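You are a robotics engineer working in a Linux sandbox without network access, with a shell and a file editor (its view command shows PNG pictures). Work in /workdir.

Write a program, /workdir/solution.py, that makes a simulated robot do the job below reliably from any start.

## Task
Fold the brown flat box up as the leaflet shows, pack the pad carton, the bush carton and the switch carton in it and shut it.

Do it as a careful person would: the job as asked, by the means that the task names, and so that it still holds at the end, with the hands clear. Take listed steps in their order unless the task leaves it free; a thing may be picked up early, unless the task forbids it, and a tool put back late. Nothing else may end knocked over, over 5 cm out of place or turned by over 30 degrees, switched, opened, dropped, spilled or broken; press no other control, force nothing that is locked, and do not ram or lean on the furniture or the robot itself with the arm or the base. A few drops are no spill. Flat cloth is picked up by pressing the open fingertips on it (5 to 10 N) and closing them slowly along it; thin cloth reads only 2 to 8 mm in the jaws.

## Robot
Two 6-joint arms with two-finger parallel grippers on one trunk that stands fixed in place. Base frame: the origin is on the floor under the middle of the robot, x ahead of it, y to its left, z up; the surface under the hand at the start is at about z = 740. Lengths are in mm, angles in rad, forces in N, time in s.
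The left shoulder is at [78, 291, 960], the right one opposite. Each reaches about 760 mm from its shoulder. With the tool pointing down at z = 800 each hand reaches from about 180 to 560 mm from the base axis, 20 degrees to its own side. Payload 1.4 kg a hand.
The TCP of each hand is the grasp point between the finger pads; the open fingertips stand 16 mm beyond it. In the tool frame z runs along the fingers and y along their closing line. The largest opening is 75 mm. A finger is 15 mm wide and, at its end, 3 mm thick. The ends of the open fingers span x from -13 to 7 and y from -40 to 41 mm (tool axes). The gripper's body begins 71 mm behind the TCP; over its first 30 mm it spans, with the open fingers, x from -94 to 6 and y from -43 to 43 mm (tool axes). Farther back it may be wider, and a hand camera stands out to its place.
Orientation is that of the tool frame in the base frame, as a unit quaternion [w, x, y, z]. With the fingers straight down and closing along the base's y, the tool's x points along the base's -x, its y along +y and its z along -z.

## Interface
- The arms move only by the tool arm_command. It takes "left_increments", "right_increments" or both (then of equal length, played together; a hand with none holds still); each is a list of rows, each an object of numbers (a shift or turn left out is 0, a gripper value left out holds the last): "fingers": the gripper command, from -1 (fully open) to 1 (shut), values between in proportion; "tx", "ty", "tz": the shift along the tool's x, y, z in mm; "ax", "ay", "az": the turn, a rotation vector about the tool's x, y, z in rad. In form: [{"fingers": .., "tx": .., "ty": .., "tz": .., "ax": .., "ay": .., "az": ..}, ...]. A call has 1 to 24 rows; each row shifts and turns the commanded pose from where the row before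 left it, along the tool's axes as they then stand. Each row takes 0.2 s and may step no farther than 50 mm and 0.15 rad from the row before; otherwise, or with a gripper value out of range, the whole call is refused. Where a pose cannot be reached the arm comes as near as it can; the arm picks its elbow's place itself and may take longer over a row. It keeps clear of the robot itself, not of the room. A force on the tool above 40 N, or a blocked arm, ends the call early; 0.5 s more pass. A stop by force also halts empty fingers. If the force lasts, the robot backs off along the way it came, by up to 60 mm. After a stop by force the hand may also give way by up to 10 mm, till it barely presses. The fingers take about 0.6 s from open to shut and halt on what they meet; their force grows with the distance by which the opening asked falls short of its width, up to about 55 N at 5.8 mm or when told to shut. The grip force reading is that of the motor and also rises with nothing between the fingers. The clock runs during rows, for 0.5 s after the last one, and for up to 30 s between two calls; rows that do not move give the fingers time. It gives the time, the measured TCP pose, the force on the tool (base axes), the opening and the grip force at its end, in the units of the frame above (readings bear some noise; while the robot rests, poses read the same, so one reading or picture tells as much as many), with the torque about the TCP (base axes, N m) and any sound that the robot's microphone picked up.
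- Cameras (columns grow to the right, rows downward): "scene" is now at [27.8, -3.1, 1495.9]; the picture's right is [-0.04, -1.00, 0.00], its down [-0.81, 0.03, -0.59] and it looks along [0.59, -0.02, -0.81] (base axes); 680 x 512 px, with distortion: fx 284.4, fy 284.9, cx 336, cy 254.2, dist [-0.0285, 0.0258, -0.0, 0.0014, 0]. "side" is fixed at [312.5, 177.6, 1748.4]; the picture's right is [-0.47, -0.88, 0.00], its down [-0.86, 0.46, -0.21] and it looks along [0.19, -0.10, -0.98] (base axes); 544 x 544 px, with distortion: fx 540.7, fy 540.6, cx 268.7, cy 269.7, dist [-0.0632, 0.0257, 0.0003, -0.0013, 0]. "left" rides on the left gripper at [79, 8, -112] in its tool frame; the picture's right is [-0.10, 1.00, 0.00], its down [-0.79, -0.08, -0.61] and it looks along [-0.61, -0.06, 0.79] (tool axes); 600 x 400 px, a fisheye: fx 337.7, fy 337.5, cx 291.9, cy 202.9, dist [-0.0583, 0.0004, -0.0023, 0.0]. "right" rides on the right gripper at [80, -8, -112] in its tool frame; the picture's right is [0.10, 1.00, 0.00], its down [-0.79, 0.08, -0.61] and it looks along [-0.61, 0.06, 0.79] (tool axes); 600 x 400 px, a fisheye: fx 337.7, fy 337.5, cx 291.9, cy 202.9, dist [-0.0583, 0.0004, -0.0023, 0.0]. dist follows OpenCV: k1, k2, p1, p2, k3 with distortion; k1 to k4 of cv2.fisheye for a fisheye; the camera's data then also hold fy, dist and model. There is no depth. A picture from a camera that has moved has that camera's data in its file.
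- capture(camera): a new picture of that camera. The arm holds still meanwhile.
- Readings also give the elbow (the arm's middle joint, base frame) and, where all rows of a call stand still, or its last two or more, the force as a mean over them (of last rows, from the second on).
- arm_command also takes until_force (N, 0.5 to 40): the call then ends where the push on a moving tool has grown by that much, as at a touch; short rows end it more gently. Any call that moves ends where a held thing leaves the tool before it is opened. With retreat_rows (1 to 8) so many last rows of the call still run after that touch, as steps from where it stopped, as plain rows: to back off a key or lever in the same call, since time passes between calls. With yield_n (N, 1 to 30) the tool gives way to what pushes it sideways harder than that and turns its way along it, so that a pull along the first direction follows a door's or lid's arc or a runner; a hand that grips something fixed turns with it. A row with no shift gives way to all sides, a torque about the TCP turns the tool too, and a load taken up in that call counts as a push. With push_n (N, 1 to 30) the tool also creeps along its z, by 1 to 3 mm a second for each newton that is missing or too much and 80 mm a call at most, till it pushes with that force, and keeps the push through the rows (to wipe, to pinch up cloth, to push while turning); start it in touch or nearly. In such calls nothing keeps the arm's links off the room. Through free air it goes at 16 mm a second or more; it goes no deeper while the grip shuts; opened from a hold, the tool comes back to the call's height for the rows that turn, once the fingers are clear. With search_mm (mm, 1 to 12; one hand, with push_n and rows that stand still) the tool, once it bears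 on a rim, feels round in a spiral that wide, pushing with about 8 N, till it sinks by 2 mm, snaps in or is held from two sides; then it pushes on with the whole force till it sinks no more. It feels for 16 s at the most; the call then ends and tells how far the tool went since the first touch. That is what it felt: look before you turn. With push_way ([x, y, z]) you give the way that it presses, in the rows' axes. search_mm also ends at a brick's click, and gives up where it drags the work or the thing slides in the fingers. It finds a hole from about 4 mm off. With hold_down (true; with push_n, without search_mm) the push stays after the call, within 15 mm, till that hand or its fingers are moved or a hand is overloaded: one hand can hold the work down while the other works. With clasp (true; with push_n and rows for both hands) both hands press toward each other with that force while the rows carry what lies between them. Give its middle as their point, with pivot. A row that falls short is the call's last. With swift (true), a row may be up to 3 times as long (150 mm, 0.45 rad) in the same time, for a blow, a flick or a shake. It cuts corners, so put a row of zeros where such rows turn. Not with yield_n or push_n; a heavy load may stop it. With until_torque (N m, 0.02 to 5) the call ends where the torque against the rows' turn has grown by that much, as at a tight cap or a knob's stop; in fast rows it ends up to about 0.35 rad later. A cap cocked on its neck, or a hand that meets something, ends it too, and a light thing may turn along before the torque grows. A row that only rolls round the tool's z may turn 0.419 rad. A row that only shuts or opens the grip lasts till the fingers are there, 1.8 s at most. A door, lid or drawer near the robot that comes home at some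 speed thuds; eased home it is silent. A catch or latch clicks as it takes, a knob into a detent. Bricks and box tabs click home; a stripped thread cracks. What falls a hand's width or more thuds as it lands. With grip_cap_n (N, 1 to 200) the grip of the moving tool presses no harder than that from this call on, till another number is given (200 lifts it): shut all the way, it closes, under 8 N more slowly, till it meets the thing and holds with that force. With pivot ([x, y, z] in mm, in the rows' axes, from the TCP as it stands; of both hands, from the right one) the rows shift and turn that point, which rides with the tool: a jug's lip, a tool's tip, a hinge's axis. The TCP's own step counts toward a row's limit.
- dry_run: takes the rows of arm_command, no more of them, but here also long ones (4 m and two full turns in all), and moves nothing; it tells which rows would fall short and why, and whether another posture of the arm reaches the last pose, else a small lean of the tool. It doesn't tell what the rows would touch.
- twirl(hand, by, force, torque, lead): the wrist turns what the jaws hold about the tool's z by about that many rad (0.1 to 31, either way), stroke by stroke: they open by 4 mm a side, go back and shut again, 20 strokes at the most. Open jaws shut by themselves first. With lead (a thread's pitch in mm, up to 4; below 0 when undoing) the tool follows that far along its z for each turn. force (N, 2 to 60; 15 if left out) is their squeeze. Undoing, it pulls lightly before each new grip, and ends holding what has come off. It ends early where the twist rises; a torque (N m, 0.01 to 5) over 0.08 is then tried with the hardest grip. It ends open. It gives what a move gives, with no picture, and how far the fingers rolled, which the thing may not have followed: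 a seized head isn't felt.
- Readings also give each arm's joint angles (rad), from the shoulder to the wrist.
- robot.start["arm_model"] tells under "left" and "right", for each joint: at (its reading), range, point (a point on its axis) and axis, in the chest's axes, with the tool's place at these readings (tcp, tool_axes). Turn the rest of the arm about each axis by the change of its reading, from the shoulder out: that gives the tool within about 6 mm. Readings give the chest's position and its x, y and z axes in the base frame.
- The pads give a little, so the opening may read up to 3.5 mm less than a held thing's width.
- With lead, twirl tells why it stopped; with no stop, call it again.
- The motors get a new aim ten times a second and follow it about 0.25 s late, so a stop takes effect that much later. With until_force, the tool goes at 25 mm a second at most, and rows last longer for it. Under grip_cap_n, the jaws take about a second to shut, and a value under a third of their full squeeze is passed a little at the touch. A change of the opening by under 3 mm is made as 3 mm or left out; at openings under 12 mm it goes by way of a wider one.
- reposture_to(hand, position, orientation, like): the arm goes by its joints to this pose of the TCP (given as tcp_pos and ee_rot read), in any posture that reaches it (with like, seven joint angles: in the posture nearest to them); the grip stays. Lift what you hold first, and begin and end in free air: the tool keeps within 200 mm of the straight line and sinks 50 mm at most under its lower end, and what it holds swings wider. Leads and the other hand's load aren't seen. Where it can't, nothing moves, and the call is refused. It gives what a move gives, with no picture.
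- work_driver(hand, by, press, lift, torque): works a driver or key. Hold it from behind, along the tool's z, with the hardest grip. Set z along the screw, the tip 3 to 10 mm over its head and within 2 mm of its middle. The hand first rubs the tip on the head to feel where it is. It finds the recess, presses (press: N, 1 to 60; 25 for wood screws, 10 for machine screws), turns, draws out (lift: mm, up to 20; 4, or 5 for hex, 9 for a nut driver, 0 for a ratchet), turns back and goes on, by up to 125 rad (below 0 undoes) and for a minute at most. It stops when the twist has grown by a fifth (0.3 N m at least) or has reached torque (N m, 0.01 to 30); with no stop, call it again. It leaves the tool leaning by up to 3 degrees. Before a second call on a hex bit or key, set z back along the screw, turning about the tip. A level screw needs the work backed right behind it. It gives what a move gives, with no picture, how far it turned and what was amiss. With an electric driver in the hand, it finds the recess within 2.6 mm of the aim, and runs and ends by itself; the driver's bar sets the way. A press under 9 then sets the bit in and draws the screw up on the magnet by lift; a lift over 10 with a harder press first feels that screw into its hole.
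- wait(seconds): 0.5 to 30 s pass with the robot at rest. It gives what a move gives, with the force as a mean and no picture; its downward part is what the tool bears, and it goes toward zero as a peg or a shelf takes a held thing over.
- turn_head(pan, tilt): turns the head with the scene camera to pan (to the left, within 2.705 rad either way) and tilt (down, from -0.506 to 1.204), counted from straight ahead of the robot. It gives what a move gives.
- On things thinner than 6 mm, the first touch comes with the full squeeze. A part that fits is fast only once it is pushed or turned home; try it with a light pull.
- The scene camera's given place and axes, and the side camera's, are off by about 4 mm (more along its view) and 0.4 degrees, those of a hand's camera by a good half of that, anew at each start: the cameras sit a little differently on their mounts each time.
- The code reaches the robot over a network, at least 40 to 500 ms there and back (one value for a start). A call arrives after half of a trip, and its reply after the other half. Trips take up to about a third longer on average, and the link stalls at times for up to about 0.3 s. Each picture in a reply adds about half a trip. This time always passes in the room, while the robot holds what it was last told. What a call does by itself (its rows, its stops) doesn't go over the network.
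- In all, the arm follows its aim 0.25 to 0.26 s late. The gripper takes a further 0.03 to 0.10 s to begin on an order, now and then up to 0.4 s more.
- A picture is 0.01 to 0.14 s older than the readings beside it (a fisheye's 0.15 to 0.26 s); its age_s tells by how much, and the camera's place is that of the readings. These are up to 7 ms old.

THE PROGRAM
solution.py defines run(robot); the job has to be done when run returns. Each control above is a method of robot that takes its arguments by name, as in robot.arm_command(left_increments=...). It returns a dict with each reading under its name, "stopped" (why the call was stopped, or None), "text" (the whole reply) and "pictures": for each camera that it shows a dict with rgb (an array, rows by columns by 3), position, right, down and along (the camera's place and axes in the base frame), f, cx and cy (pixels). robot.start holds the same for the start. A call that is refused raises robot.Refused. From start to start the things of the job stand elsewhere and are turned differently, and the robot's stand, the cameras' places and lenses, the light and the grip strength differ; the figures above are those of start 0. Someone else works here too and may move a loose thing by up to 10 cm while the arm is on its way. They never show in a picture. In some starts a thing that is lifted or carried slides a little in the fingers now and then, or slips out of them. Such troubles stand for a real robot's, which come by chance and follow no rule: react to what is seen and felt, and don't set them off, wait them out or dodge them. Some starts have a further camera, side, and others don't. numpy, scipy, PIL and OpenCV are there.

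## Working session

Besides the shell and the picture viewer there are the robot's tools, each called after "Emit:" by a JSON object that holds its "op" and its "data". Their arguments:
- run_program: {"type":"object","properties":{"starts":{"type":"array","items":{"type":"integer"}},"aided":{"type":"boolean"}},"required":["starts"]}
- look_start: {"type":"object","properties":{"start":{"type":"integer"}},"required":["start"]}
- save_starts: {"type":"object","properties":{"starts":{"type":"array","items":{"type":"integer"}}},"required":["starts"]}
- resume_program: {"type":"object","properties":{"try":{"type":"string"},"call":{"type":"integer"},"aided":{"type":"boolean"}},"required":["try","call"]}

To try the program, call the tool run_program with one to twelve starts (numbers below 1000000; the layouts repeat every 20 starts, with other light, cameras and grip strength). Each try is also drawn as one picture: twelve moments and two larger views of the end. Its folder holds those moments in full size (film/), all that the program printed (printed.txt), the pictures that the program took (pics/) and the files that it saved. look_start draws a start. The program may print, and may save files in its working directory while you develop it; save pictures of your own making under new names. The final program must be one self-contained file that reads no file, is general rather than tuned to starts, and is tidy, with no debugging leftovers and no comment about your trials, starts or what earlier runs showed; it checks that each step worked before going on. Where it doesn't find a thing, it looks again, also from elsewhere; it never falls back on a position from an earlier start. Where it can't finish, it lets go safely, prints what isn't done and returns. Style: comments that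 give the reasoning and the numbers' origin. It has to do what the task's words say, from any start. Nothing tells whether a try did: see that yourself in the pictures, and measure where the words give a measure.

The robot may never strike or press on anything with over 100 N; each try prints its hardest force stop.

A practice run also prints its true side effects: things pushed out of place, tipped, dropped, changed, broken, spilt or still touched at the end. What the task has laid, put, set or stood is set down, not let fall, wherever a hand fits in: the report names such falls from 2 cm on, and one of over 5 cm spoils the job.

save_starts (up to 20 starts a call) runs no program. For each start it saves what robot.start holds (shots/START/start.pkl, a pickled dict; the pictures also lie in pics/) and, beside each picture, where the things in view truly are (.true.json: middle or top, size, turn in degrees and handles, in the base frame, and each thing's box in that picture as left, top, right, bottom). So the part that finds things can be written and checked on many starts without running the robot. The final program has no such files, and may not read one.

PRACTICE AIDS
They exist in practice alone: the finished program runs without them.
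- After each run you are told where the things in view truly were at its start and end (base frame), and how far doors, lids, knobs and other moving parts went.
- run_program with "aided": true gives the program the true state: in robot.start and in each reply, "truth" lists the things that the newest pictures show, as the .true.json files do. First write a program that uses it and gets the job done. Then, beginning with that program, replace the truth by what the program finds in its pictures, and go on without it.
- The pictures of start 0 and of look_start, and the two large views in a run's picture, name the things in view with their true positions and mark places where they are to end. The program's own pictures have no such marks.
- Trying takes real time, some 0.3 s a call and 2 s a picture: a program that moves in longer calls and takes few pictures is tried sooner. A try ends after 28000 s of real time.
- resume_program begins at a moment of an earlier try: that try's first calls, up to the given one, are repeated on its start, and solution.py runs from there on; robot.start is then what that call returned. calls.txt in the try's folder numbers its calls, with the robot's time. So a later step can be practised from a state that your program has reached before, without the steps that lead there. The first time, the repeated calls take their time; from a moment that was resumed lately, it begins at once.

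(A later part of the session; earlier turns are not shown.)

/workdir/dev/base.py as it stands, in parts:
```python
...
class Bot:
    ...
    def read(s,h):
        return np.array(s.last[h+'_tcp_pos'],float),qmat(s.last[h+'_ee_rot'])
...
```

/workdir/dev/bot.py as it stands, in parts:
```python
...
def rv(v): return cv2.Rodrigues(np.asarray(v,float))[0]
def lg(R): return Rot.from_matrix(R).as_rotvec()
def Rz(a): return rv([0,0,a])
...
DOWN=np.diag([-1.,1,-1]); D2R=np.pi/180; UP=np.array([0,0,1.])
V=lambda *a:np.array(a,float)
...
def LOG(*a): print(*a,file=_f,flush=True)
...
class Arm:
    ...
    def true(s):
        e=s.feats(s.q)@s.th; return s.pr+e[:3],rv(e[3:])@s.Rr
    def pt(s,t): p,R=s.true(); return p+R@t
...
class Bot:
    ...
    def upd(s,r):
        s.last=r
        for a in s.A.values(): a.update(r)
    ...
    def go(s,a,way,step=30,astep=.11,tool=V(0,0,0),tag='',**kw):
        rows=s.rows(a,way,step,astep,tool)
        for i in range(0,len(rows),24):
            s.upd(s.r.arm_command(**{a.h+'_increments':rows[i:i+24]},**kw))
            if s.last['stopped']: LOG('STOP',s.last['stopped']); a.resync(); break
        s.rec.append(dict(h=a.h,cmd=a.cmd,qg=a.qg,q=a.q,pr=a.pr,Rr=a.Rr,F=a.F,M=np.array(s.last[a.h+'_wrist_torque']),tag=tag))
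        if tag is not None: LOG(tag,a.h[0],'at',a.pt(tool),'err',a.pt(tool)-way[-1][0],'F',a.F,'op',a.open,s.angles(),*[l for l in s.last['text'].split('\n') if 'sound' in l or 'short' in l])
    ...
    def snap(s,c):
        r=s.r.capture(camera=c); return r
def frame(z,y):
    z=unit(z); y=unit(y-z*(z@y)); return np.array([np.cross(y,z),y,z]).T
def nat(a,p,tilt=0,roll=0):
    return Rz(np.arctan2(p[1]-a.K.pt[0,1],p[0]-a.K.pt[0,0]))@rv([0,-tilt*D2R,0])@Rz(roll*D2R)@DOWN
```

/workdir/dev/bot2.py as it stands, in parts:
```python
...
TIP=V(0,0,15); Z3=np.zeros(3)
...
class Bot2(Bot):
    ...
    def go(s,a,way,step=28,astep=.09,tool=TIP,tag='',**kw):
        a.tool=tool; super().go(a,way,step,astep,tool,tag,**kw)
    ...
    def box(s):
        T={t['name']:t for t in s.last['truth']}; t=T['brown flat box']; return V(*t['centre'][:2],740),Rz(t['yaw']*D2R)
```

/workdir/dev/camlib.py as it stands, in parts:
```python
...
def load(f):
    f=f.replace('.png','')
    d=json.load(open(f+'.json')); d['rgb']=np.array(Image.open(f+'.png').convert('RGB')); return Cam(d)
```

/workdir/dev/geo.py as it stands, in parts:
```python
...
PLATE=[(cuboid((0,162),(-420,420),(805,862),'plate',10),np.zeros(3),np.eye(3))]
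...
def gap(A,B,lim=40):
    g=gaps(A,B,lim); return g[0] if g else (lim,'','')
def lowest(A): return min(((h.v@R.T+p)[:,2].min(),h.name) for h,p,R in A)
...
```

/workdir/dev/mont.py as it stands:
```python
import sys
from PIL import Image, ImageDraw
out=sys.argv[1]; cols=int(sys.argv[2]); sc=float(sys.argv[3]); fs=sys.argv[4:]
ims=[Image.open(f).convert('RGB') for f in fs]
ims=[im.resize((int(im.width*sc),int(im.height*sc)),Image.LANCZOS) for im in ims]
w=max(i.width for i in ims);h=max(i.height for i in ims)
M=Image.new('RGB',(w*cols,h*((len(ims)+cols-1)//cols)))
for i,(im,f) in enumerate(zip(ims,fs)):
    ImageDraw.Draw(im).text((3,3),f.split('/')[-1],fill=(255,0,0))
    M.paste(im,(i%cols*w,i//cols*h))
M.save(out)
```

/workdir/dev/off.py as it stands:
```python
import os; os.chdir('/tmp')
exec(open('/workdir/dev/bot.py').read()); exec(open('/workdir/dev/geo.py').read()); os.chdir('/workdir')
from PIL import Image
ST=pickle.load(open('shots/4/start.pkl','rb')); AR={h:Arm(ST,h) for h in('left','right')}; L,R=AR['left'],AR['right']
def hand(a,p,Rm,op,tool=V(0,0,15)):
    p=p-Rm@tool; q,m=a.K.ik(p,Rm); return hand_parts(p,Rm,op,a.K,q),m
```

Emit:
{"op": "run_program", "data": {"starts": [4], "aided": true}}

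```text
start 4: the program ran to its end; ended at 109 s after 61 calls; force stops 0; side effects: kit box inner is still touched; picture: runs/019_start4/film.png
truly, at the start (base frame, mm): brown flat box middle [295.0, -14.0, 741.0], turned -178.0 degrees; pad carton middle [271.0, 326.0, 748.0], turned 116.0 degrees; brown flat box inside top [295.0, -16.0, 743.0], turned -178.0 degrees; bush carton middle [503.0, -250.0, 750.0], turned -6.0 degrees; switch carton middle [396.0, -402.0, 751.0], turned 65.0 degrees; brown flat box front wall middle [291.0, 83.0, 741.0], turned to -0.0 degrees (shut 90.0, open 0.0); brown flat box wall top middle [290.0, 112.0, 741.0], turned to -0.0 degrees (shut 90.0, open 0.0); brown flat box left lid wing middle [419.0, -202.0, 741.0], turned to 0.0 degrees (shut 90.0, open 0.0); brown flat box inner wall middle [289.0, 140.0, 741.0], turned to -0.0 degrees (shut 90.0, open 0.0); brown flat box lid middle [303.0, -203.0, 741.0], turned to 0.0 degrees (shut 90.0, open 0.0); brown flat box left front ear middle [418.0, 89.0, 741.0], turned to -0.0 degrees (shut 90.0, open 0.0); brown flat box left back ear middle [426.0, -106.0, 741.0], turned to 0.0 degrees (shut 90.0, open 0.0); brown flat box back wall middle [299.0, -111.0, 741.0], turned to -0.0 degrees (shut 90.0, open 0.0); brown flat box lid flap middle [306.0, -291.0, 741.0], turned to 0.0 degrees (shut 90.0, open 0.0); brown flat box left side middle [422.0, -9.0, 741.0], turned to 0.0 degrees (shut 90.0, open 0.0); brown flat box right front ear middle [164.0, 78.0, 741.0], turned to -0.0 degrees (shut 90.0, open 0.0)
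truly, at the end (base frame, mm): brown flat box middle [293.0, -38.0, 742.0], turned 177.0 degrees; pad carton middle [271.0, 326.0, 748.0], turned 116.0 degrees; brown flat box inside top [293.0, -40.0, 743.0], turned 177.0 degrees; bush carton middle [503.0, -250.0, 750.0], turned -6.0 degrees; switch carton middle [396.0, -402.0, 751.0], turned 65.0 degrees; brown flat box wall top middle [299.0, 88.0, 742.0], turned to 0.3 degrees (shut 90.0, open 0.0); brown flat box front wall middle [298.0, 59.0, 742.0], turned to -0.1 degrees (shut 90.0, open 0.0); brown flat box inner wall middle [300.0, 116.0, 742.0], turned to 0.2 degrees (shut 90.0, open 0.0); brown flat box left front ear middle [424.0, 53.0, 742.0], turned to 0.0 degrees (shut 90.0, open 0.0); brown flat box left side middle [420.0, -44.0, 742.0], turned to 0.0 degrees (shut 90.0, open 0.0); brown flat box right front ear middle [171.0, 65.0, 742.0], turned to -0.0 degrees (shut 90.0, open 0.0); brown flat box right side middle [166.0, -33.0, 742.0], turned to 0.0 degrees (shut 90.0, open 0.0); brown flat box back wall middle [289.0, -136.0, 742.0], turned to 0.0 degrees (shut 90.0, open 0.0); brown flat box left back ear middle [416.0, -141.0, 742.0], turned to 0.0 degrees (shut 90.0, open 0.0); brown flat box right back ear middle [162.0, -129.0, 742.0], turned to 0.0 degrees (shut 90.0, open 0.0); brown flat box lid middle [285.0, -228.0, 741.0], turned to 0.0 degrees (shut 90.0, open 0.0)
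truly, parts that move: brown flat box front wall turns from 90 (shut) to 0 (open) degrees: -0 at the start, -0.1 to -0 on the way, -0.1 at the end; brown flat box wall top turns from 90 (shut) to 0 (open) degrees: -0 at the start, -0.2 to 0.5 on the way, 0.3 at the end; brown flat box left lid wing turns from 90 (shut) to 0 (open) degrees: 0 at the start, 0 to 0 on the way, 0 at the end; brown flat box inner wall turns from 90 (shut) to 0 (open) degrees: -0 at the start, -0.1 to 1.3 on the way, 0.2 at the end; brown flat box lid turns from 90 (shut) to 0 (open) degrees: 0 at the start, 0 to 0 on the way, 0 at the end; brown flat box left front ear turns from 90 (shut) to 0 (open) degrees: -0 at the start, -0 to -0 on the way, 0 at the end; brown flat box left back ear turns from 90 (shut) to 0 (open) degrees: 0 at the start, 0 to 0 on the way, 0 at the end; brown flat box back wall turns from 90 (shut) to 0 (open) degrees: -0 at the start, -0 to -0 on the way, 0 at the end
```

```bash
cd /workdir; sed 's/op 75.0//; s/y-17. t0//' $(ls -d runs/* | tail -1)/log.txt | cut -c1-200
```

```text
 r at [346.2  88.  751.6] err [-0.   0.3 -0.4] F [-1.6 -1.6  0.7] op 0.0  box[295, -14, 741] 
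STOP stopped in row 7 (right hand): the arm was blocked; the commanded pose is now the measured one
hold r at [350.7  92.9 750.6] err [4.5 5.2 7.6] F [ 0.1 -0.4 -0.6] op 0.0  box[296, -13, 742] 
15 0 2 5 0 in [  8.9 -30.    9. ] F [-3.   0.6  1.9] h0.0 | 29.3/0.0 [ 2.2 -0.3 -0.8]
15 0 5 5 0 in [  6.5 -31.5   3.3] F [-3.7  3.2  3.7] h0.0 | 32.9/0.0 [-2.   0.4 -0.9]
15 0 2 8 0 in [  7.2 -37.6  10.4] F [-1.9  3.7  0.3] h0.1 | 35.5/0.1 [ 0.6 -0.1 -1.8]
4 0 2 5 0 in [ 11.3 -35.9   6.7] F [-2.9  2.2  0.4] h-0.0 | 28.3/-0.0 [-0.2  0.1 -1.1]
-6 0 2 5 0 in [ 12.9 -35.1   3. ] F [-2.3  3.9  1.8] h-0.0 | 22.0/-0.0 [-0.6  1.3 -1.8]
25 0 2 5 0 in [  3.1 -25.2   9.3] F [-1.6  1.5  0.5] h-0.0 | 31.9/-0.0 [ 2.9 -0.7 -0.7]
35 0 2 5 0 in [  1.9 -20.7   9.2] F [-0.2  0.4 -0.4] h-0.0 | 32.4/-0.0 [-0.4  0.6 -1.4]
15 -20 2 5 0 in [  5.1 -32.6  12.4] F [-0.2  0.5  1.7] h-0.0 | 34.9/-0.0 [-1.1  0.5 -1.3]
4 -20 2 5 0 in [ 1.  -5.8  0.9] F [-3.1 10.1  1.7] h-0.0 | 29.6/0.3 [ 0.3  0.4 -1.1]
15 15 2 5 0 in [ 5.9 -6.5  1.1] F [ 0.2  6.1 -0.6] h-0.1 | 27.1/0.5 [ 0.2 -0.3 -1.3]
15 0 2 5 1 in [  5.4 -28.5   9.3] F [-0.3  1.2 -0.4] h0.2 | 29.9/0.2 [ 1.5  0.4 -2.1]
28 0 2 5 1 in [  3.2 -22.5  11.4] F [-1.   0.4  0.8] h0.2 | 33.1/0.2 [-1.  -0.6 -1.9]
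15 0 2 3 0 in [ 1.3 -5.4  0.8] F [0.4 5.4 0.5] h0.3 | 26.8/0.8 [-0.7 -0.4 -2. ]
15 0 0 5 0 in [ 1.7 -5.9  1.8] F [-2.7  6.2 -0.6] h1.1 | 28.6/0.3 [-0.6  0.7 -0.3]
```

```bash
cd /workdir; ls runs/019_start4; head -8 runs/019_start4/calls.txt | cut -c1-400; grep -h -i "block" runs/01[5-9]*/calls.txt | cut -c1-300
cat > /tmp/t1.py <<'E'
exec(open('/workdir/dev/off.py').read())
tb=V(295.1,-14.3,740); Rb=Rz(182.2*D2R); W=lambda x,y,z:tb+Rb@V(x,y,z)
KP=V(70,75,75,10,10,10); DEAD=V(4,9,9,9,5,7)/1000
np.set_printoptions(precision=2)
def lead(a,p,Rm,F,tag):
    t=V(0,0,15); q,m=a.K.ik(p-Rm@t,Rm); Jq=a.K.jac(q)[2]; l=Jq.T@np.r_[F,np.cross(Rm@t,F)]/1000/KP; l+=np.sign(l)*DEAD
    p2,R2=a.K.fk(q+l); print(tag,l,p2-p+Rm@t,np.linalg.norm(p2-p+Rm@t).round(1),np.linalg.norm(lg(Rm.T@R2)).round(3))
for tag,x,y,t,r,f in(('B',-122,40,40,-60,25*9/9),('ok',-122,40,40,-60,18),('ok',-70,30,45,-85,15),('B',-55,-100,45,-75,14)):
    lead(R,W(x,y,3),nat(R,W(x,y,0),t,r),-f*UP,tag)
out=-Rb[:,0]
for tag,al,F in(('ok',15,-6*UP-10*out),('B',4,-6*UP-10*out)):
    Rs=frame(-out*np.sin(al*D2R)-UP*np.cos(al*D2R),out)@rv([0,-20*D2R,0]); lead(L,W(-152,-10,0)-Rs[:,1]*37,Rs,F,tag)
E
python3 /tmp/t1.py
```

```text
calls.txt
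film
film.png
log.txt
pics
printed.txt
solution.py
1 2.6 s arm_command
2 5.8 s arm_command
3 6.1 s capture
4 11.9 s arm_command
5 14.7 s arm_command
6 18.1 s arm_command
7 20.3 s arm_command
8 21.6 s arm_command
B [ 0.    0.15  0.1   0.36  0.1  -0.07] [-137.47  -95.32  -91.36] 190.6 0.618
ok [ 0.    0.11  0.07  0.26  0.07 -0.05] [-98.01 -68.36 -76.87] 142.1 0.452
ok [ 0.    0.08  0.05  0.26  0.07 -0.05] [-77.   -60.8  -71.23] 121.2 0.406
B [ 0.    0.09  0.06  0.24  0.06 -0.05] [-60.96 -80.77 -83.  ] 130.9 0.403
ok [ 0.05  0.07  0.06  0.2  -0.09  0.04] [-87.57  20.19 -19.69] 92.0 0.353
B [ 0.05  0.07  0.07  0.22 -0.11  0.05] [-98.9   28.78 -27.88] 106.7 0.384
```

```bash
cd /workdir; sed -i "s/a.resync(); break/s.L.resync(); s.R.resync(); break/" dev/bot.py
cat > dev/e12.py <<'E'
exec(open('/workdir/dev/bot2.py').read())
def run(robot):
    b=Bot2(robot); L,R=b.L,b.R
    for h,th in pickle.load(open('/workdir/dev/cal4.pkl','rb')).items(): b.A[h].th=th; b.A[h].goal=b.A[h].true()
    b.go(R,[([300,-420,950],DOWN)],tag=None)
    for p,tilt,roll,df in ((V(420,250,740),0,0,3),(V(420,250,740),20,0,3),(V(420,250,740),40,0,2),(V(420,250,740),40,0,100),(V(480,200,740),45,-75,2)):
        Rh=nat(L,p,tilt,roll); LOG('case',p,tilt,roll,df)
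        b.go(L,[(p+100*UP,Rh,1),(p+10*UP,Rh)],tag=None); b.go(L,[(p,Rh)],step=5,tag=None)
        for f in (np.arange(8,31,df) if df<50 else (10,0,13,0,16,0,19,0,22)):
            b.go(L,[(p,Rh,1,-f*UP)],tag=None)
            if b.last['stopped']: break
            LOG(f,'F',L.F,'dq',(L.qc-L.q)*1000,'dp',L.cmd[0]-L.pr,'%.0f %.2f'%(np.linalg.norm(L.cmd[0]-L.pr),np.linalg.norm(lg(L.cmd[1]@L.Rr.T))),'tip',L.pt(TIP)-p,*[l for l in b.last['text'].split('\n') if 'short' in l])
        b.go(L,[(p,Rh),(p+50*UP,Rh)],tag=None)
E
cp dev/e12.py solution.py
```

```text
(no output)
```

Emit:
{"op": "run_program", "data": {"starts": [4], "aided": true}}

```text
start 4: the program ran to its end; ended at 97 s after 64 calls; force stops 1, the hardest at 40 N; side effects: none; picture: runs/020_start4/film.png
truly, at the start (base frame, mm): brown flat box middle [295.0, -14.0, 741.0], turned -178.0 degrees; pad carton middle [271.0, 326.0, 748.0], turned 116.0 degrees; brown flat box inside top [295.0, -16.0, 743.0], turned -178.0 degrees; bush carton middle [503.0, -250.0, 750.0], turned -6.0 degrees; switch carton middle [396.0, -402.0, 751.0], turned 65.0 degrees; brown flat box front wall middle [291.0, 83.0, 741.0], turned to -0.0 degrees (shut 90.0, open 0.0); brown flat box wall top middle [290.0, 112.0, 741.0], turned to -0.0 degrees (shut 90.0, open 0.0); brown flat box left lid wing middle [419.0, -202.0, 741.0], turned to 0.0 degrees (shut 90.0, open 0.0); brown flat box inner wall middle [289.0, 140.0, 741.0], turned to -0.0 degrees (shut 90.0, open 0.0); brown flat box lid middle [303.0, -203.0, 741.0], turned to 0.0 degrees (shut 90.0, open 0.0); brown flat box left front ear middle [418.0, 89.0, 741.0], turned to -0.0 degrees (shut 90.0, open 0.0); brown flat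 box left back ear middle [426.0, -106.0, 741.0], turned to 0.0 degrees (shut 90.0, open 0.0); brown flat box back wall middle [299.0, -111.0, 741.0], turned to -0.0 degrees (shut 90.0, open 0.0); brown flat box lid flap middle [306.0, -291.0, 741.0], turned to 0.0 degrees (shut 90.0, open 0.0); brown flat box left side middle [422.0, -9.0, 741.0], turned to 0.0 degrees (shut 90.0, open 0.0); brown flat box right front ear middle [164.0, 78.0, 741.0], turned to -0.0 degrees (shut 90.0, open 0.0)
truly, at the end (base frame, mm): brown flat box middle [295.0, -14.0, 741.0], turned -178.0 degrees; pad carton middle [271.0, 326.0, 748.0], turned 116.0 degrees; brown flat box inside top [295.0, -16.0, 743.0], turned -178.0 degrees; bush carton middle [503.0, -250.0, 750.0], turned -6.0 degrees; switch carton middle [396.0, -402.0, 751.0], turned 65.0 degrees; brown flat box left front ear middle [418.0, 89.0, 741.0], turned to -0.0 degrees (shut 90.0, open 0.0); brown flat box inner wall middle [289.0, 140.0, 741.0], turned to -0.0 degrees (shut 90.0, open 0.0); brown flat box wall top middle [290.0, 112.0, 741.0], turned to -0.0 degrees (shut 90.0, open 0.0); brown flat box front wall middle [291.0, 83.0, 741.0], turned to -0.0 degrees (shut 90.0, open 0.0); brown flat box left side middle [422.0, -9.0, 741.0], turned to 0.0 degrees (shut 90.0, open 0.0); brown flat box lid flap middle [306.0, -291.0, 741.0], turned to 0.0 degrees (shut 90.0, open 0.0); brown flat box lid middle [303.0, -203.0, 741.0], turned to 0.0 degrees (shut 90.0, open 0.0); brown flat box left back ear middle [426.0, -106.0, 741.0], turned to 0.0 degrees (shut 90.0, open 0.0); brown flat box right lid wing middle [187.0, -211.0, 741.0], turned to 0.0 degrees (shut 90.0, open 0.0); brown flat box right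 front ear middle [164.0, 78.0, 741.0], turned to -0.0 degrees (shut 90.0, open 0.0); brown flat box left lid wing middle [419.0, -202.0, 741.0], turned to 0.0 degrees (shut 90.0, open 0.0)
truly, parts that move: brown flat box front wall turns from 90 (shut) to 0 (open) degrees: -0 at the start, -0 to -0 on the way, -0 at the end; brown flat box wall top turns from 90 (shut) to 0 (open) degrees: -0 at the start, -0 to -0 on the way, -0 at the end; brown flat box left lid wing turns from 90 (shut) to 0 (open) degrees: 0 at the start, 0 to 0 on the way, 0 at the end; brown flat box inner wall turns from 90 (shut) to 0 (open) degrees: -0 at the start, -0 to -0 on the way, -0 at the end; brown flat box lid turns from 90 (shut) to 0 (open) degrees: 0 at the start, 0 to 0 on the way, 0 at the end; brown flat box left front ear turns from 90 (shut) to 0 (open) degrees: -0 at the start, -0 to -0 on the way, -0 at the end; brown flat box left back ear turns from 90 (shut) to 0 (open) degrees: 0 at the start, 0 to 0 on the way, 0 at the end; brown flat box back wall turns from 90 (shut) to 0 (open) degrees: -0 at the start, -0 to -0 on the way, -0 at the end
```

```bash
cd /workdir; sed 's/  */ /g' $(ls -d runs/* | tail -1)/log.txt | cut -c1-200
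```

```text
case [420. 250. 740.] 0 0 3
8 F [-0.9 0. 8.6] dq [ -0.2 46.6 12. -25.2 2.1 -3.1] dp [ -8.4 1.2 -18.4] 20 0.03 tip [-2.8 1.8 -3. ]
11 F [-2.1 -0.1 11.9] dq [ -2.2 58.4 18.6 -36. 1.7 -5.4] dp [-11.5 2.2 -23.9] 27 0.04 tip [-2.9 1.5 -3.5]
14 F [-1.2 -0.5 14.4] dq [ -0.2 72.2 25.1 -44.9 3.4 -3.7] dp [-14.7 2.4 -29.6] 33 0.05 tip [-3. 2. -3.7]
17 F [ 0.1 -0.8 18.5] dq [ -0.2 84.1 31.7 -55.8 5. -5.9] dp [-17.9 3.2 -35. ] 39 0.06 tip [-3.1 1.9 -4.1]
20 F [-0.3 -0.6 21.7] dq [ -0.2 95.9 38.2 -65.7 5.9 -3.9] dp [-21.6 3.6 -40.6] 46 0.07 tip [-2.9 2.1 -4.4]
23 F [ 0.1 0. 24.1] dq [ -4.2 108.7 44.8 -76.6 4.4 -6. ] dp [-24.8 5.2 -45.8] 52 0.08 tip [-3.3 1.1 -4.9]
26 F [-0.4 0.2 27.3] dq [ -4.2 120.5 51.3 -87.5 4.9 -6.1] dp [-28.5 6.2 -51.1] 59 0.09 tip [-3.4 0.6 -5.3]
29 F [ 0.2 0.2 28.9] dq [ -4.2 134.3 56.9 -98.3 5.3 -6.1] dp [-31.2 6. -55.7] 64 0.09 tip [-4.6 1.4 -6.3]
case [420. 250. 740.] 20 0 3
8 F [ 1.5 0.3 12.8] dq [-0.6 49.8 25.9 51.3 -0.2 -4.4] dp [-34.1 4.6 -22.9] 41 0.13 tip [-2.4 1. -0.2]
11 F [-0.3 0.1 12.6] dq [-0.6 61.7 34.6 65.8 3.6 -5.2] dp [-44.4 6. -28.1] 53 0.16 tip [-3.2 1.3 -0.7]
14 F [ 0.3 0.3 16.5] dq [-2.6 75.5 43.2 80.3 3.3 -3.9] dp [-54.7 8.1 -32.8] 64 0.20 tip [-3.9 0.9 -1.2]
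17 F [ 1.6 0.5 19. ] dq [-2.6 88.4 49.9 94.8 5.1 -6.3] dp [-64.4 9.9 -36.8] 75 0.23 tip [-5.5 0.8 -2.1]
20 F [ 0.5 0.5 21.2] dq [ -0.6 100.3 55.6 111.2 8.9 -4.4] dp [-74. 10.6 -40.3] 85 0.27 tip [-7.2 1.8 -2.9]
23 F [ 1.3 1.5 24.9] dq [ -2.6 112.1 62.3 127.7 8.6 -4.6] dp [-84.3 12.8 -43.5] 96 0.30 tip [-8.3 1.4 -3.7]
26 F [ 1.8 -1.8 25.9] dq [ -0.6 119. 71. 144.2 9.1 -4.8] dp [-93.9 13.3 -43.9] 105 0.33 tip [-10.2 2.4 -6.7]
29 F [ 1. -1.3 28. ] dq [ -0.6 127.8 79.7 160.7 9.6 -4.9] dp [-104.3 14.7 -45.4] 115 0.37 tip [-11.3 2.4 -8.3]
case [420. 250. 740.] 40 0 2
STOP stopped in row 2 (left hand): the force on the tool passed its limit at 40 N (the readings are from after the stop); the commanded pose is now the measured one
8 F [-4.2 -0.3 16.9] dq [-2.6 65.5 26. 99.3 6.8 3.1] dp [-47.1 7.6 -35.6] 60 0.19 tip [-4.2 0.1 1.4]
10 F [-5.7 0.1 21.4] dq [ -0.6 72.7 32.3 127. 9.1 3.3] dp [-58.4 8.2 -41.1] 72 0.23 tip [-4.4 1. 1.1]
12 F [-4.1 0.1 20.9] dq [ -0.6 82. 36.5 150.8 9.4 2.5] dp [-68.4 10. -45.6] 83 0.27 tip [-6. 0.6 0.3]
14 F [-4.5 1.5 24.4] dq [ -2.6 88.2 41.7 180.6 9.7 0.7] dp [-79.7 12.1 -49.5] 95 0.31 tip [-6.6 0.2 -0.5]
16 F [-2.7 -0.9 26. ] dq [ 1.4 91.4 41.9 208.4 10. 0.8] dp [-88.4 12.3 -50.8] 103 0.35 tip [-9.9 1.5 -3.4]
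18 F [-4.6 0.7 25.6] dq [ -2.6 95.7 48.1 236.2 10.3 -1. ] dp [-98.8 14.2 -52.6] 113 0.38 tip [-11.6 1.3 -5.5]
20 F [-2.6 -0.7 27.2] dq [ 1.4 104.9 56.3 256.9 12.6 -0.8] dp [-110.3 15. -55.4] 124 0.42 tip [-12.3 1.9 -6. ]
22 F [-4.4 0. 27.3] dq [ -2.6 112.1 64.5 281.7 11. -2.6] dp [-122.4 17.5 -58.3] 137 0.46 tip [-12.4 1.1 -6. ] left hand out of reach, approached as far as the arm can: row 1 (row 1: the arm would meet
24 F [-2.5 -0.5 27.5] dq [ -2.6 123.4 70.7 309.5 11.3 -3.4] dp [-134.6 19.1 -60.7] 149 0.50 tip [-12.4 1.1 -6. ] left hand out of reach, approached as far as the arm can: row 1 (row 1: the arm would m
26 F [-4. 0.1 27.4] dq [ -2.6 132.6 77. 337.3 11.6 -4.2] dp [-146.9 20.7 -62.5] 161 0.54 tip [-12.4 1.1 -6. ] left hand out of reach, approached as far as the arm can: row 1 (row 1: the arm would meet
28 F [-4. 0.4 28.1] dq [ -2.6 141.8 83.2 365. 11.9 -5. ] dp [-159.1 22.3 -63.9] 173 0.59 tip [-12.4 1.1 -6. ] left hand out of reach, approached as far as the arm can: row 1 (row 1: the arm would meet
30 F [-2.8 1.1 28.5] dq [ -2.6 151.1 89.4 392.8 12.2 -5.9] dp [-171.4 23.9 -64.8] 185 0.63 tip [-12.4 1.1 -6. ] left hand out of reach, approached as far as the arm can: row 1 (row 1: the arm would me
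case [420. 250. 740.] 40 0 100
10 F [-2.9 0.7 6.3] dq [ -0.6 69.7 29.3 157. 3.8 -5.8] dp [-63.4 8.2 -43.5] 77 0.26 tip [0.9 0.1 3.5]
0 F [-1.3 -0.3 -0.9] dq [ 2.4 59.6 -0.8 110.1 0.3 -1.7] dp [-31.3 2.6 -37.7] 49 0.17 tip [41.9 -4.8 43.2]
13 F [-1.2 0.4 7.6] dq [ 1.4 83.6 38.6 196.7 3.4 -7. ] dp [-80. 10. -50.4] 95 0.32 tip [-0.1 0.7 2.7]
0 F [-1.6 1.1 -1.1] dq [ 4.4 60.6 -4.8 115.1 0.3 -1.7] dp [-31. 1.6 -38.3] 49 0.17 tip [41.6 -3.9 43.8]
16 F [-0.4 -0.5 9.2] dq [ 2.4 98.4 47.9 227.4 3.1 -6.2] dp [-96.5 11.1 -56.8] 113 0.38 tip [-1.5 2.2 2.4]
0 F [-0.1 -0.4 -1.3] dq [ 4.4 52.6 4.2 113.1 0.3 -1.7] dp [-32.3 1.8 -37. ] 49 0.17 tip [42.9 -4.1 42.5]
19 F [-1.7 -0.1 14.7] dq [ 4.4 111.3 53.2 276. 8.7 -7.4] dp [-113. 13.9 -61.1] 129 0.44 tip [-3. 1.9 1.1]
0 F [-0.7 -0.3 -1.2] dq [ 2.4 50.6 8.2 108.1 0.3 -1.7] dp [-33.3 2.4 -36.9] 50 0.17 tip [43.8 -4.7 42.4]
22 F [ 1. -0.4 15.1] dq [ 2.4 118.1 67.5 314.7 12.3 -6.7] dp [-131.7 17.3 -64.5] 148 0.50 tip [-2.6 1.1 0.1]
case [480. 200. 740.] 45 -75 2
8 F [ 0.1 -0.1 -0.6] dq [ 19.8 78.5 38.3 105.9 -27.8 45.2] dp [-55.3 6.3 -53.9] 78 0.23 tip [1. 5.8 3.7]
10 F [-0.3 0.3 4.8] dq [ 19.8 87.5 44.9 138.3 -33.6 49.4] dp [-67.3 10.2 -61.9] 92 0.27 tip [0.1 5.4 2.6]
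12 F [-0.1 -0.7 6.2] dq [ 19.8 94.4 49.5 176.7 -39.4 55.6] dp [-79.8 13.7 -69.4] 107 0.32 tip [-0.4 5.5 1.8]
14 F [ 0.3 -1.1 6. ] dq [ 19.8 105.3 56.1 209. -45.3 61.8] dp [-92.7 17.9 -76.7] 122 0.38 tip [-0.9 5. 1.4]
16 F [-2.1 -1.8 10.1] dq [ 19.8 113.2 62.8 243.4 -52.1 66. ] dp [-105.9 21.6 -82.7] 136 0.42 tip [-1.5 5.1 0.3]
18 F [-1.6 -1.6 12.1] dq [ 19.8 124.1 69.4 272.8 -57.9 72.2] dp [-118.4 25.2 -87.6] 149 0.47 tip [-3. 5.4 -1.2]
20 F [-2. -2.1 13.3] dq [ 19.8 135. 78. 301.2 -65.7 77.3] dp [-132.5 29.4 -92.5] 164 0.52 tip [-3.1 5.2 -2. ]
22 F [-2.9 -1.6 16.9] dq [ 17.8 141.9 85.6 334.6 -73.5 83.5] dp [-146. 33.6 -96.7] 178 0.57 tip [-4. 5.1 -2.7]
24 F [-3.2 -1.7 19.7] dq [ 19.8 152.8 89.3 364.9 -79.3 89.7] dp [-159.2 37.2 -99.4] 191 0.62 tip [-5.4 5.7 -4.2]
26 F [-5.2 -2.1 23.8] dq [ 19.8 162.7 97.9 396.3 -87.1 95.9] dp [-173.7 41.3 -102.5] 206 0.66 tip [-5.5 5.7 -4.6]
STOP stopped in row 1 (left hand): the arm was blocked (hand on something outside); the commanded pose is now the measured one
```

```bash
cd /workdir
cat > /tmp/t1.py <<'E'
exec(open('/workdir/dev/off.py').read())
tb=V(295.1,-14.3,740); Rb=Rz(182.2*D2R); W=lambda x,y,z:tb+Rb@V(x,y,z)
out=-Rb[:,0]
for hx,hy,tilt,roll in [(-20,30,25,-60),(-10,30,25,-90),(-10,30,25,60),(-10,30,25,90),(-10,30,15,100),(-10,30,15,-100)]:
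  Rh=nat(R,W(hx,hy,0),tilt,roll); H,m=hand(R,W(hx,hy,3),Rh,0)
  print(hx,hy,tilt,roll,'m%.2f'%m,gap(H,PLATE),lowest(H))
  for al,pitch,y in ((15,-20,-20),(15,0,-45),(4,0,-45),(28,-30,-20)):
    Rs=frame(-out*np.sin(al*D2R)-UP*np.cos(al*D2R),V(1,0,0))@rv([0,pitch*D2R,0])
    o=[]
    for r,z in ((60,0),(28,30)):
        A,m=hand(L,W(-101.5-r,y,z),Rs,30,V(0,15,15)); o.append(('%.2f'%m,gap(A,H)))
    print('   ',al,pitch,o)
E
python3 /tmp/t1.py
```

```text
-20 30 25 -60 m0.72 (11.3, 'cam', 'plate') (np.float64(740.8944943478015), 'tip-')
    15 -20 [('0.45', (24.8, 'body', 'body')), ('0.52', (13.6, 'tail-', 'body'))]
    15 0 [('-9.00', (22.4, 'tail-', 'body')), ('0.14', (-2.8, 'body', 'body'))]
    4 0 [('0.45', (9.5, 'body', 'body')), ('0.48', (-10.0, 'body', 'body'))]
    28 -30 [('0.09', (40, '', '')), ('0.31', (40, '', ''))]
-10 30 25 -90 m0.60 (10.4, 'cam', 'plate') (np.float64(742.1547634765186), 'tip-')
    15 -20 [('0.45', (40, '', '')), ('0.52', (40, '', ''))]
    15 0 [('-9.00', (40, '', '')), ('0.14', (33.2, 'body', 'body'))]
    4 0 [('0.45', (34.1, 'body', 'body')), ('0.48', (20.8, 'body', 'body'))]
    28 -30 [('0.09', (40, '', '')), ('0.31', (40, '', ''))]
-10 30 25 60 m0.69 (31.2, 'body', 'plate') (np.float64(740.8944943478015), 'tip+')
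    15 -20 [('0.45', (40, '', '')), ('0.52', (40, '', ''))]
    15 0 [('-9.00', (40, '', '')), ('0.14', (40, '', ''))]
    4 0 [('0.45', (40, '', '')), ('0.48', (40, '', ''))]
    28 -30 [('0.09', (40, '', '')), ('0.31', (40, '', ''))]
-10 30 25 90 m0.60 (15.3, 'body', 'plate') (np.float64(742.1547634765186), 'tip+')
    15 -20 [('0.45', (40, '', '')), ('0.52', (40, '', ''))]
    15 0 [('-9.00', (40, '', '')), ('0.14', (40, '', ''))]
    4 0 [('0.45', (40, '', '')), ('0.48', (39.8, 'body', 'body'))]
    28 -30 [('0.09', (40, '', '')), ('0.31', (40, '', ''))]
-10 30 15 100 m0.45 (20.0, 'body', 'plate') (np.float64(742.2655087178739), 'tip+')
    15 -20 [('0.45', (40, '', '')), ('0.52', (37.7, 'body', 'cam'))]
    15 0 [('-9.00', (40, '', '')), ('0.14', (29.1, 'body', 'cam'))]
    4 0 [('0.45', (40, '', '')), ('0.48', (20.7, 'body', 'cam'))]
    28 -30 [('0.09', (40, '', '')), ('0.31', (40, '', ''))]
-10 30 15 -100 m0.45 (31.2, 'cam', 'plate') (np.float64(742.2655087178739), 'tip-')
    15 -20 [('0.45', (40, '', '')), ('0.52', (40, '', ''))]
    15 0 [('-9.00', (39.3, 'body', 'body')), ('0.14', (27.3, 'body', 'body'))]
    4 0 [('0.45', (32.0, 'body', 'body')), ('0.48', (19.5, 'body', 'body'))]
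    28 -30 [('0.09', (40, '', '')), ('0.31', (40, '', ''))]
```

```bash
cd /workdir; cat > dev/e11.py <<'E'
exec(open('/workdir/dev/bot2.py').read())
def run(robot):
    b=Bot2(robot); L,R=b.L,b.R
    for h,th in pickle.load(open('/workdir/dev/cal4.pkl','rb')).items(): b.A[h].th=th; b.A[h].goal=b.A[h].true()
    tb=V(295.1,-14.3,740); Rb=Rz(182.2*D2R); W=lambda x,y,z:tb+Rb@V(x,y,z)
    b.go(R,[([300,-420,950],DOWN)],tag=None); b.go(L,[([300,420,950],DOWN)],tag=None); b.snap('side')
    Rh=nat(R,W(-20,0,0),15,-100)
    b.go(R,[(W(-20,0,160),Rh,1),(W(-20,0,12),Rh)]); 
    b.go(R,[(W(-20,0,2),Rh),(W(-20,0,2),Rh,1,-16*UP)],step=5,tag='hold')
    ang=lambda n:[t['now'] for t in b.last['truth'] if t['name'].endswith(n)][0]
    hgt=lambda:ang('left side')*51*D2R
    for al,pitch,D,f,shut in ((15,-20,2,6,0),(15,-20,5,6,0),(15,-20,2,9,0),(4,-20,2,6,0),(-4,-20,2,6,0),(4,0,2,6,0),(4,0,5,6,0),(25,-30,2,6,0),(10,-10,2,6,0),(15,-20,2,6,1),(25,-30,2,6,1),(15,-20,2,4,0),(15,-20,0,6,0)):
        tb,Rb=b.box(); out=-Rb[:,0]; S=lambda r,z:W(-152.4-r,-35,z)
        T=V(-4*np.sign(pitch),-2.5 if shut else 15,15); g=1 if shut else .2
        Rs=frame(-out*np.sin(al*D2R)-UP*np.cos(al*D2R),out)@rv([0,pitch*D2R,0])
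        b.go(L,[(S(10,50),Rs,g),(S(10,10),Rs)],tool=T,tag=None)
        b.go(L,[(S(8,0),Rs,g,-3*UP),(S(0,0),Rs,g,-D*UP-(f+D)*out)],tool=T,step=3,tag=None); s0='in %s F %s h%.1f |'%(L.pt(T)-S(0,0),L.F,hgt())
        if f==9 or pitch==0: b.snap('left')
        L.fstep=30
        b.go(L,[(S(-2,12),Rs,g,-f*out+2.5*UP)],tool=T,step=40,tag=None); L.fstep=3
        o=['%.1f/%.1f %s'%(L.pt(T)[2]-740,hgt(),L.F)]
        for i in range(5):
            if hgt()<2: break
            b.upd(robot.wait(seconds=.5*2**i)); o.append('%.1f/%.1f'%(L.pt(T)[2]-740,hgt()))
        LOG(al,pitch,D,f,shut,s0,*o,tb[:2])
        b.go(L,[(S(10,40),Rs)],tool=T,tag=None)
        if hgt()>1:
            LOG('rest',hgt())
E
cp dev/e11.py solution.py
```

```text
(no output)
```

Emit:
{"op": "run_program", "data": {"starts": [4], "aided": true}}

```text
start 4: the program ran to its end; ended at 132 s after 72 calls; force stops 1, the hardest at 40 N; side effects: kit box is still touched; picture: runs/021_start4/film.png
truly, at the start (base frame, mm): brown flat box middle [295.0, -14.0, 741.0], turned -178.0 degrees; pad carton middle [271.0, 326.0, 748.0], turned 116.0 degrees; brown flat box inside top [295.0, -16.0, 743.0], turned -178.0 degrees; bush carton middle [503.0, -250.0, 750.0], turned -6.0 degrees; switch carton middle [396.0, -402.0, 751.0], turned 65.0 degrees; brown flat box front wall middle [291.0, 83.0, 741.0], turned to -0.0 degrees (shut 90.0, open 0.0); brown flat box wall top middle [290.0, 112.0, 741.0], turned to -0.0 degrees (shut 90.0, open 0.0); brown flat box left lid wing middle [419.0, -202.0, 741.0], turned to 0.0 degrees (shut 90.0, open 0.0); brown flat box inner wall middle [289.0, 140.0, 741.0], turned to -0.0 degrees (shut 90.0, open 0.0); brown flat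 box lid middle [303.0, -203.0, 741.0], turned to 0.0 degrees (shut 90.0, open 0.0); brown flat box left front ear middle [418.0, 89.0, 741.0], turned to -0.0 degrees (shut 90.0, open 0.0); brown flat box left back ear middle [426.0, -106.0, 741.0], turned to 0.0 degrees (shut 90.0, open 0.0); brown flat box back wall middle [299.0, -111.0, 741.0], turned to -0.0 degrees (shut 90.0, open 0.0); brown flat box lid flap middle [306.0, -291.0, 741.0], turned to 0.0 degrees (shut 90.0, open 0.0); brown flat box left side middle [422.0, -9.0, 741.0], turned to 0.0 degrees (shut 90.0, open 0.0); brown flat box right front ear middle [164.0, 78.0, 741.0], turned to -0.0 degrees (shut 90.0, open 0.0)
truly, at the end (base frame, mm): brown flat box middle [266.0, -22.0, 741.0], turned -170.0 degrees; pad carton middle [271.0, 326.0, 748.0], turned 116.0 degrees; brown flat box inside top [267.0, -23.0, 743.0], turned -170.0 degrees; bush carton middle [503.0, -250.0, 750.0], turned -6.0 degrees; switch carton middle [396.0, -402.0, 751.0], turned 65.0 degrees; brown flat box left side middle [392.0, 0.0, 742.0], turned to 0.3 degrees (shut 90.0, open 0.0); brown flat box left front ear middle [375.0, 96.0, 742.0], turned to 0.2 degrees (shut 90.0, open 0.0); brown flat box back wall middle [283.0, -118.0, 741.0], turned to 0.0 degrees (shut 90.0, open 0.0); brown flat box front wall middle [250.0, 74.0, 742.0], turned to 0.0 degrees (shut 90.0, open 0.0); brown flat box wall top middle [245.0, 103.0, 742.0], turned to -0.0 degrees (shut 90.0, open 0.0); brown flat box left back ear middle [408.0, -95.0, 742.0], turned to 0.3 degrees (shut 90.0, open 0.0); brown flat box inner wall middle [240.0, 130.0, 742.0], turned to -0.0 degrees (shut 90.0, open 0.0); brown flat box right side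 middle [141.0, -44.0, 742.0], turned to 0.1 degrees (shut 90.0, open 0.0); brown flat box right back ear middle [158.0, -139.0, 742.0], turned to 0.2 degrees (shut 90.0, open 0.0); brown flat box right front ear middle [124.0, 53.0, 742.0], turned to 0.1 degrees (shut 90.0, open 0.0); brown flat box lid middle [299.0, -208.0, 741.0], turned to -0.0 degrees (shut 90.0, open 0.0)
truly, parts that move: brown flat box front wall turns from 90 (shut) to 0 (open) degrees: -0 at the start, -0 to 0.2 on the way, 0 at the end; brown flat box wall top turns from 90 (shut) to 0 (open) degrees: -0 at the start, -0 to -0 on the way, -0 at the end; brown flat box left lid wing turns from 90 (shut) to 0 (open) degrees: 0 at the start, 0 to 0 on the way, 0 at the end; brown flat box inner wall turns from 90 (shut) to 0 (open) degrees: -0 at the start, -0 to -0 on the way, -0 at the end; brown flat box lid turns from 90 (shut) to 0 (open) degrees: 0 at the start, -0.1 to 0 on the way, -0 at the end; brown flat box left front ear turns from 90 (shut) to 0 (open) degrees: -0 at the start, -0 to 0.2 on the way, 0.2 at the end; brown flat box left back ear turns from 90 (shut) to 0 (open) degrees: 0 at the start, 0 to 0.3 on the way, 0.3 at the end; brown flat box back wall turns from 90 (shut) to 0 (open) degrees: -0 at the start, -0 to 0.1 on the way, 0 at the end
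```

```bash
cd /workdir; sed 's/  */ /g' $(ls -d runs/* | tail -1)/log.txt | cut -c1-200
```

```text
 r at [314.5 -14. 751.2] err [-0.6 -0.5 -0.8] F [0.2 0.6 1.2] op 0.0 box[295, -14, 741] y-178 t0
hold r at [313.1 -17.9 741.7] err [-2. -4.4 -0.3] F [-1.3 -2. 20.6] op 0.0 box[295, -14, 741] y-178 t0
15 -20 2 6 0 in [-7.1 1.8 0.5] F [11.3 -0.7 6.1] h-0.0 | 8.0/5.9 [ 9.6 -0.3 -2.7] 8.0/6.1 8.1/6.1 8.2/6.2 12.7/0.4 [295. -14.]
15 -20 5 6 0 in [-10.2 1.6 -1.5] F [14.7 -0.8 6.7] h0.3 | 8.1/6.5 [ 6.1 -0.2 -3.2] 15.9/0.3 [295. -14.]
15 -20 2 9 0 in [-8.9 -0.4 0.3] F [10.7 0.9 1.8] h0.1 | 8.7/6.9 [ 9.5 -1.4 -3.6] 8.7/7.0 8.9/7.1 9.0/7.4 9.1/7.7 9.9/8.3 [295. -14.]
4 -20 2 6 0 in [-6.7 0.2 -0.9] F [7.7 0.1 5.4] h0.0 | 10.7/0.9 [ 1.8 -0.6 -0.2] [294. -14.]
-4 -20 2 6 0 in [-3.1 -3.5 3. ] F [ 6.4 -0.4 6.1] h0.0 | 2.5/0.0 [ 3. -0.1 5.1] [294. -14.]
4 0 2 6 0 in [-24.5 -11.4 2.1] F [4.6 3.2 9.1] h0.0 | 2.5/0.0 [ 4.7 -0.3 6. ] [294. -14.]
4 0 5 6 0 in [-31.8 -11.4 2. ] F [3.4 2.2 7.2] h0.0 | 2.1/0.0 [3.6 0.7 5.7] [294. -14.]
25 -30 2 6 0 in [-44.8 -11. -2.3] F [11.1 2.3 15.8] h-0.0 | 0.8/0.0 [9.8 1.5 8.4] [294. -14.]
10 -10 2 6 0 in [-58.3 -14.1 -1.6] F [14.1 5. 12.1] h0.0 | 1.2/0.0 [14.4 -0.6 4.4] [294. -14.]
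STOP stopped in row 7 (left hand): the force on the tool passed its limit at 40 N (the readings are from after the stop); the commanded pose is now the measured one
15 -20 2 6 1 in [-142.5 -15.7 5. ] F [1. 0.2 1. ] h0.2 | 17.2/0.2 [-6.1 1.4 0.9] [294. -14.]
25 -30 2 6 1 in [-23.1 1.6 5.1] F [2.6 2. 4.5] h-0.0 | 11.7/-0.0 [ 5.7 -1.3 -1.9] [292. -14.]
15 -20 2 4 0 in [-8.2 -0.8 0.5] F [ 8. -0.1 5.1] h-0.0 | 4.1/2.0 [ 3.6 -0.2 -1.6] [280. -17.]
rest 1.0681415022205296
15 -20 0 6 0 in [-9.1 -0.7 0.6] F [ 6.7 -0.8 2. ] h1.0 | 7.8/6.7 [ 7.7 0.4 -2.1] 7.5/6.9 10.9/0.3 [277. -18.]
```

```bash
cd /workdir; ls runs/018_start4/pics runs/021_start4/pics | grep png; python3 dev/mont.py pics/m.png 2 1.3 $(ls runs/018_start4/pics/0[1-9]*left.png) $(ls runs/021_start4/pics/0[1-9]*left.png | head -2)
```

```text
000_left.png
000_right.png
000_scene.png
000_side.png
004_side.png
056_left.png
077_left.png
000_left.png
000_right.png
000_scene.png
000_side.png
004_side.png
028_left.png
052_left.png
057_left.png
```

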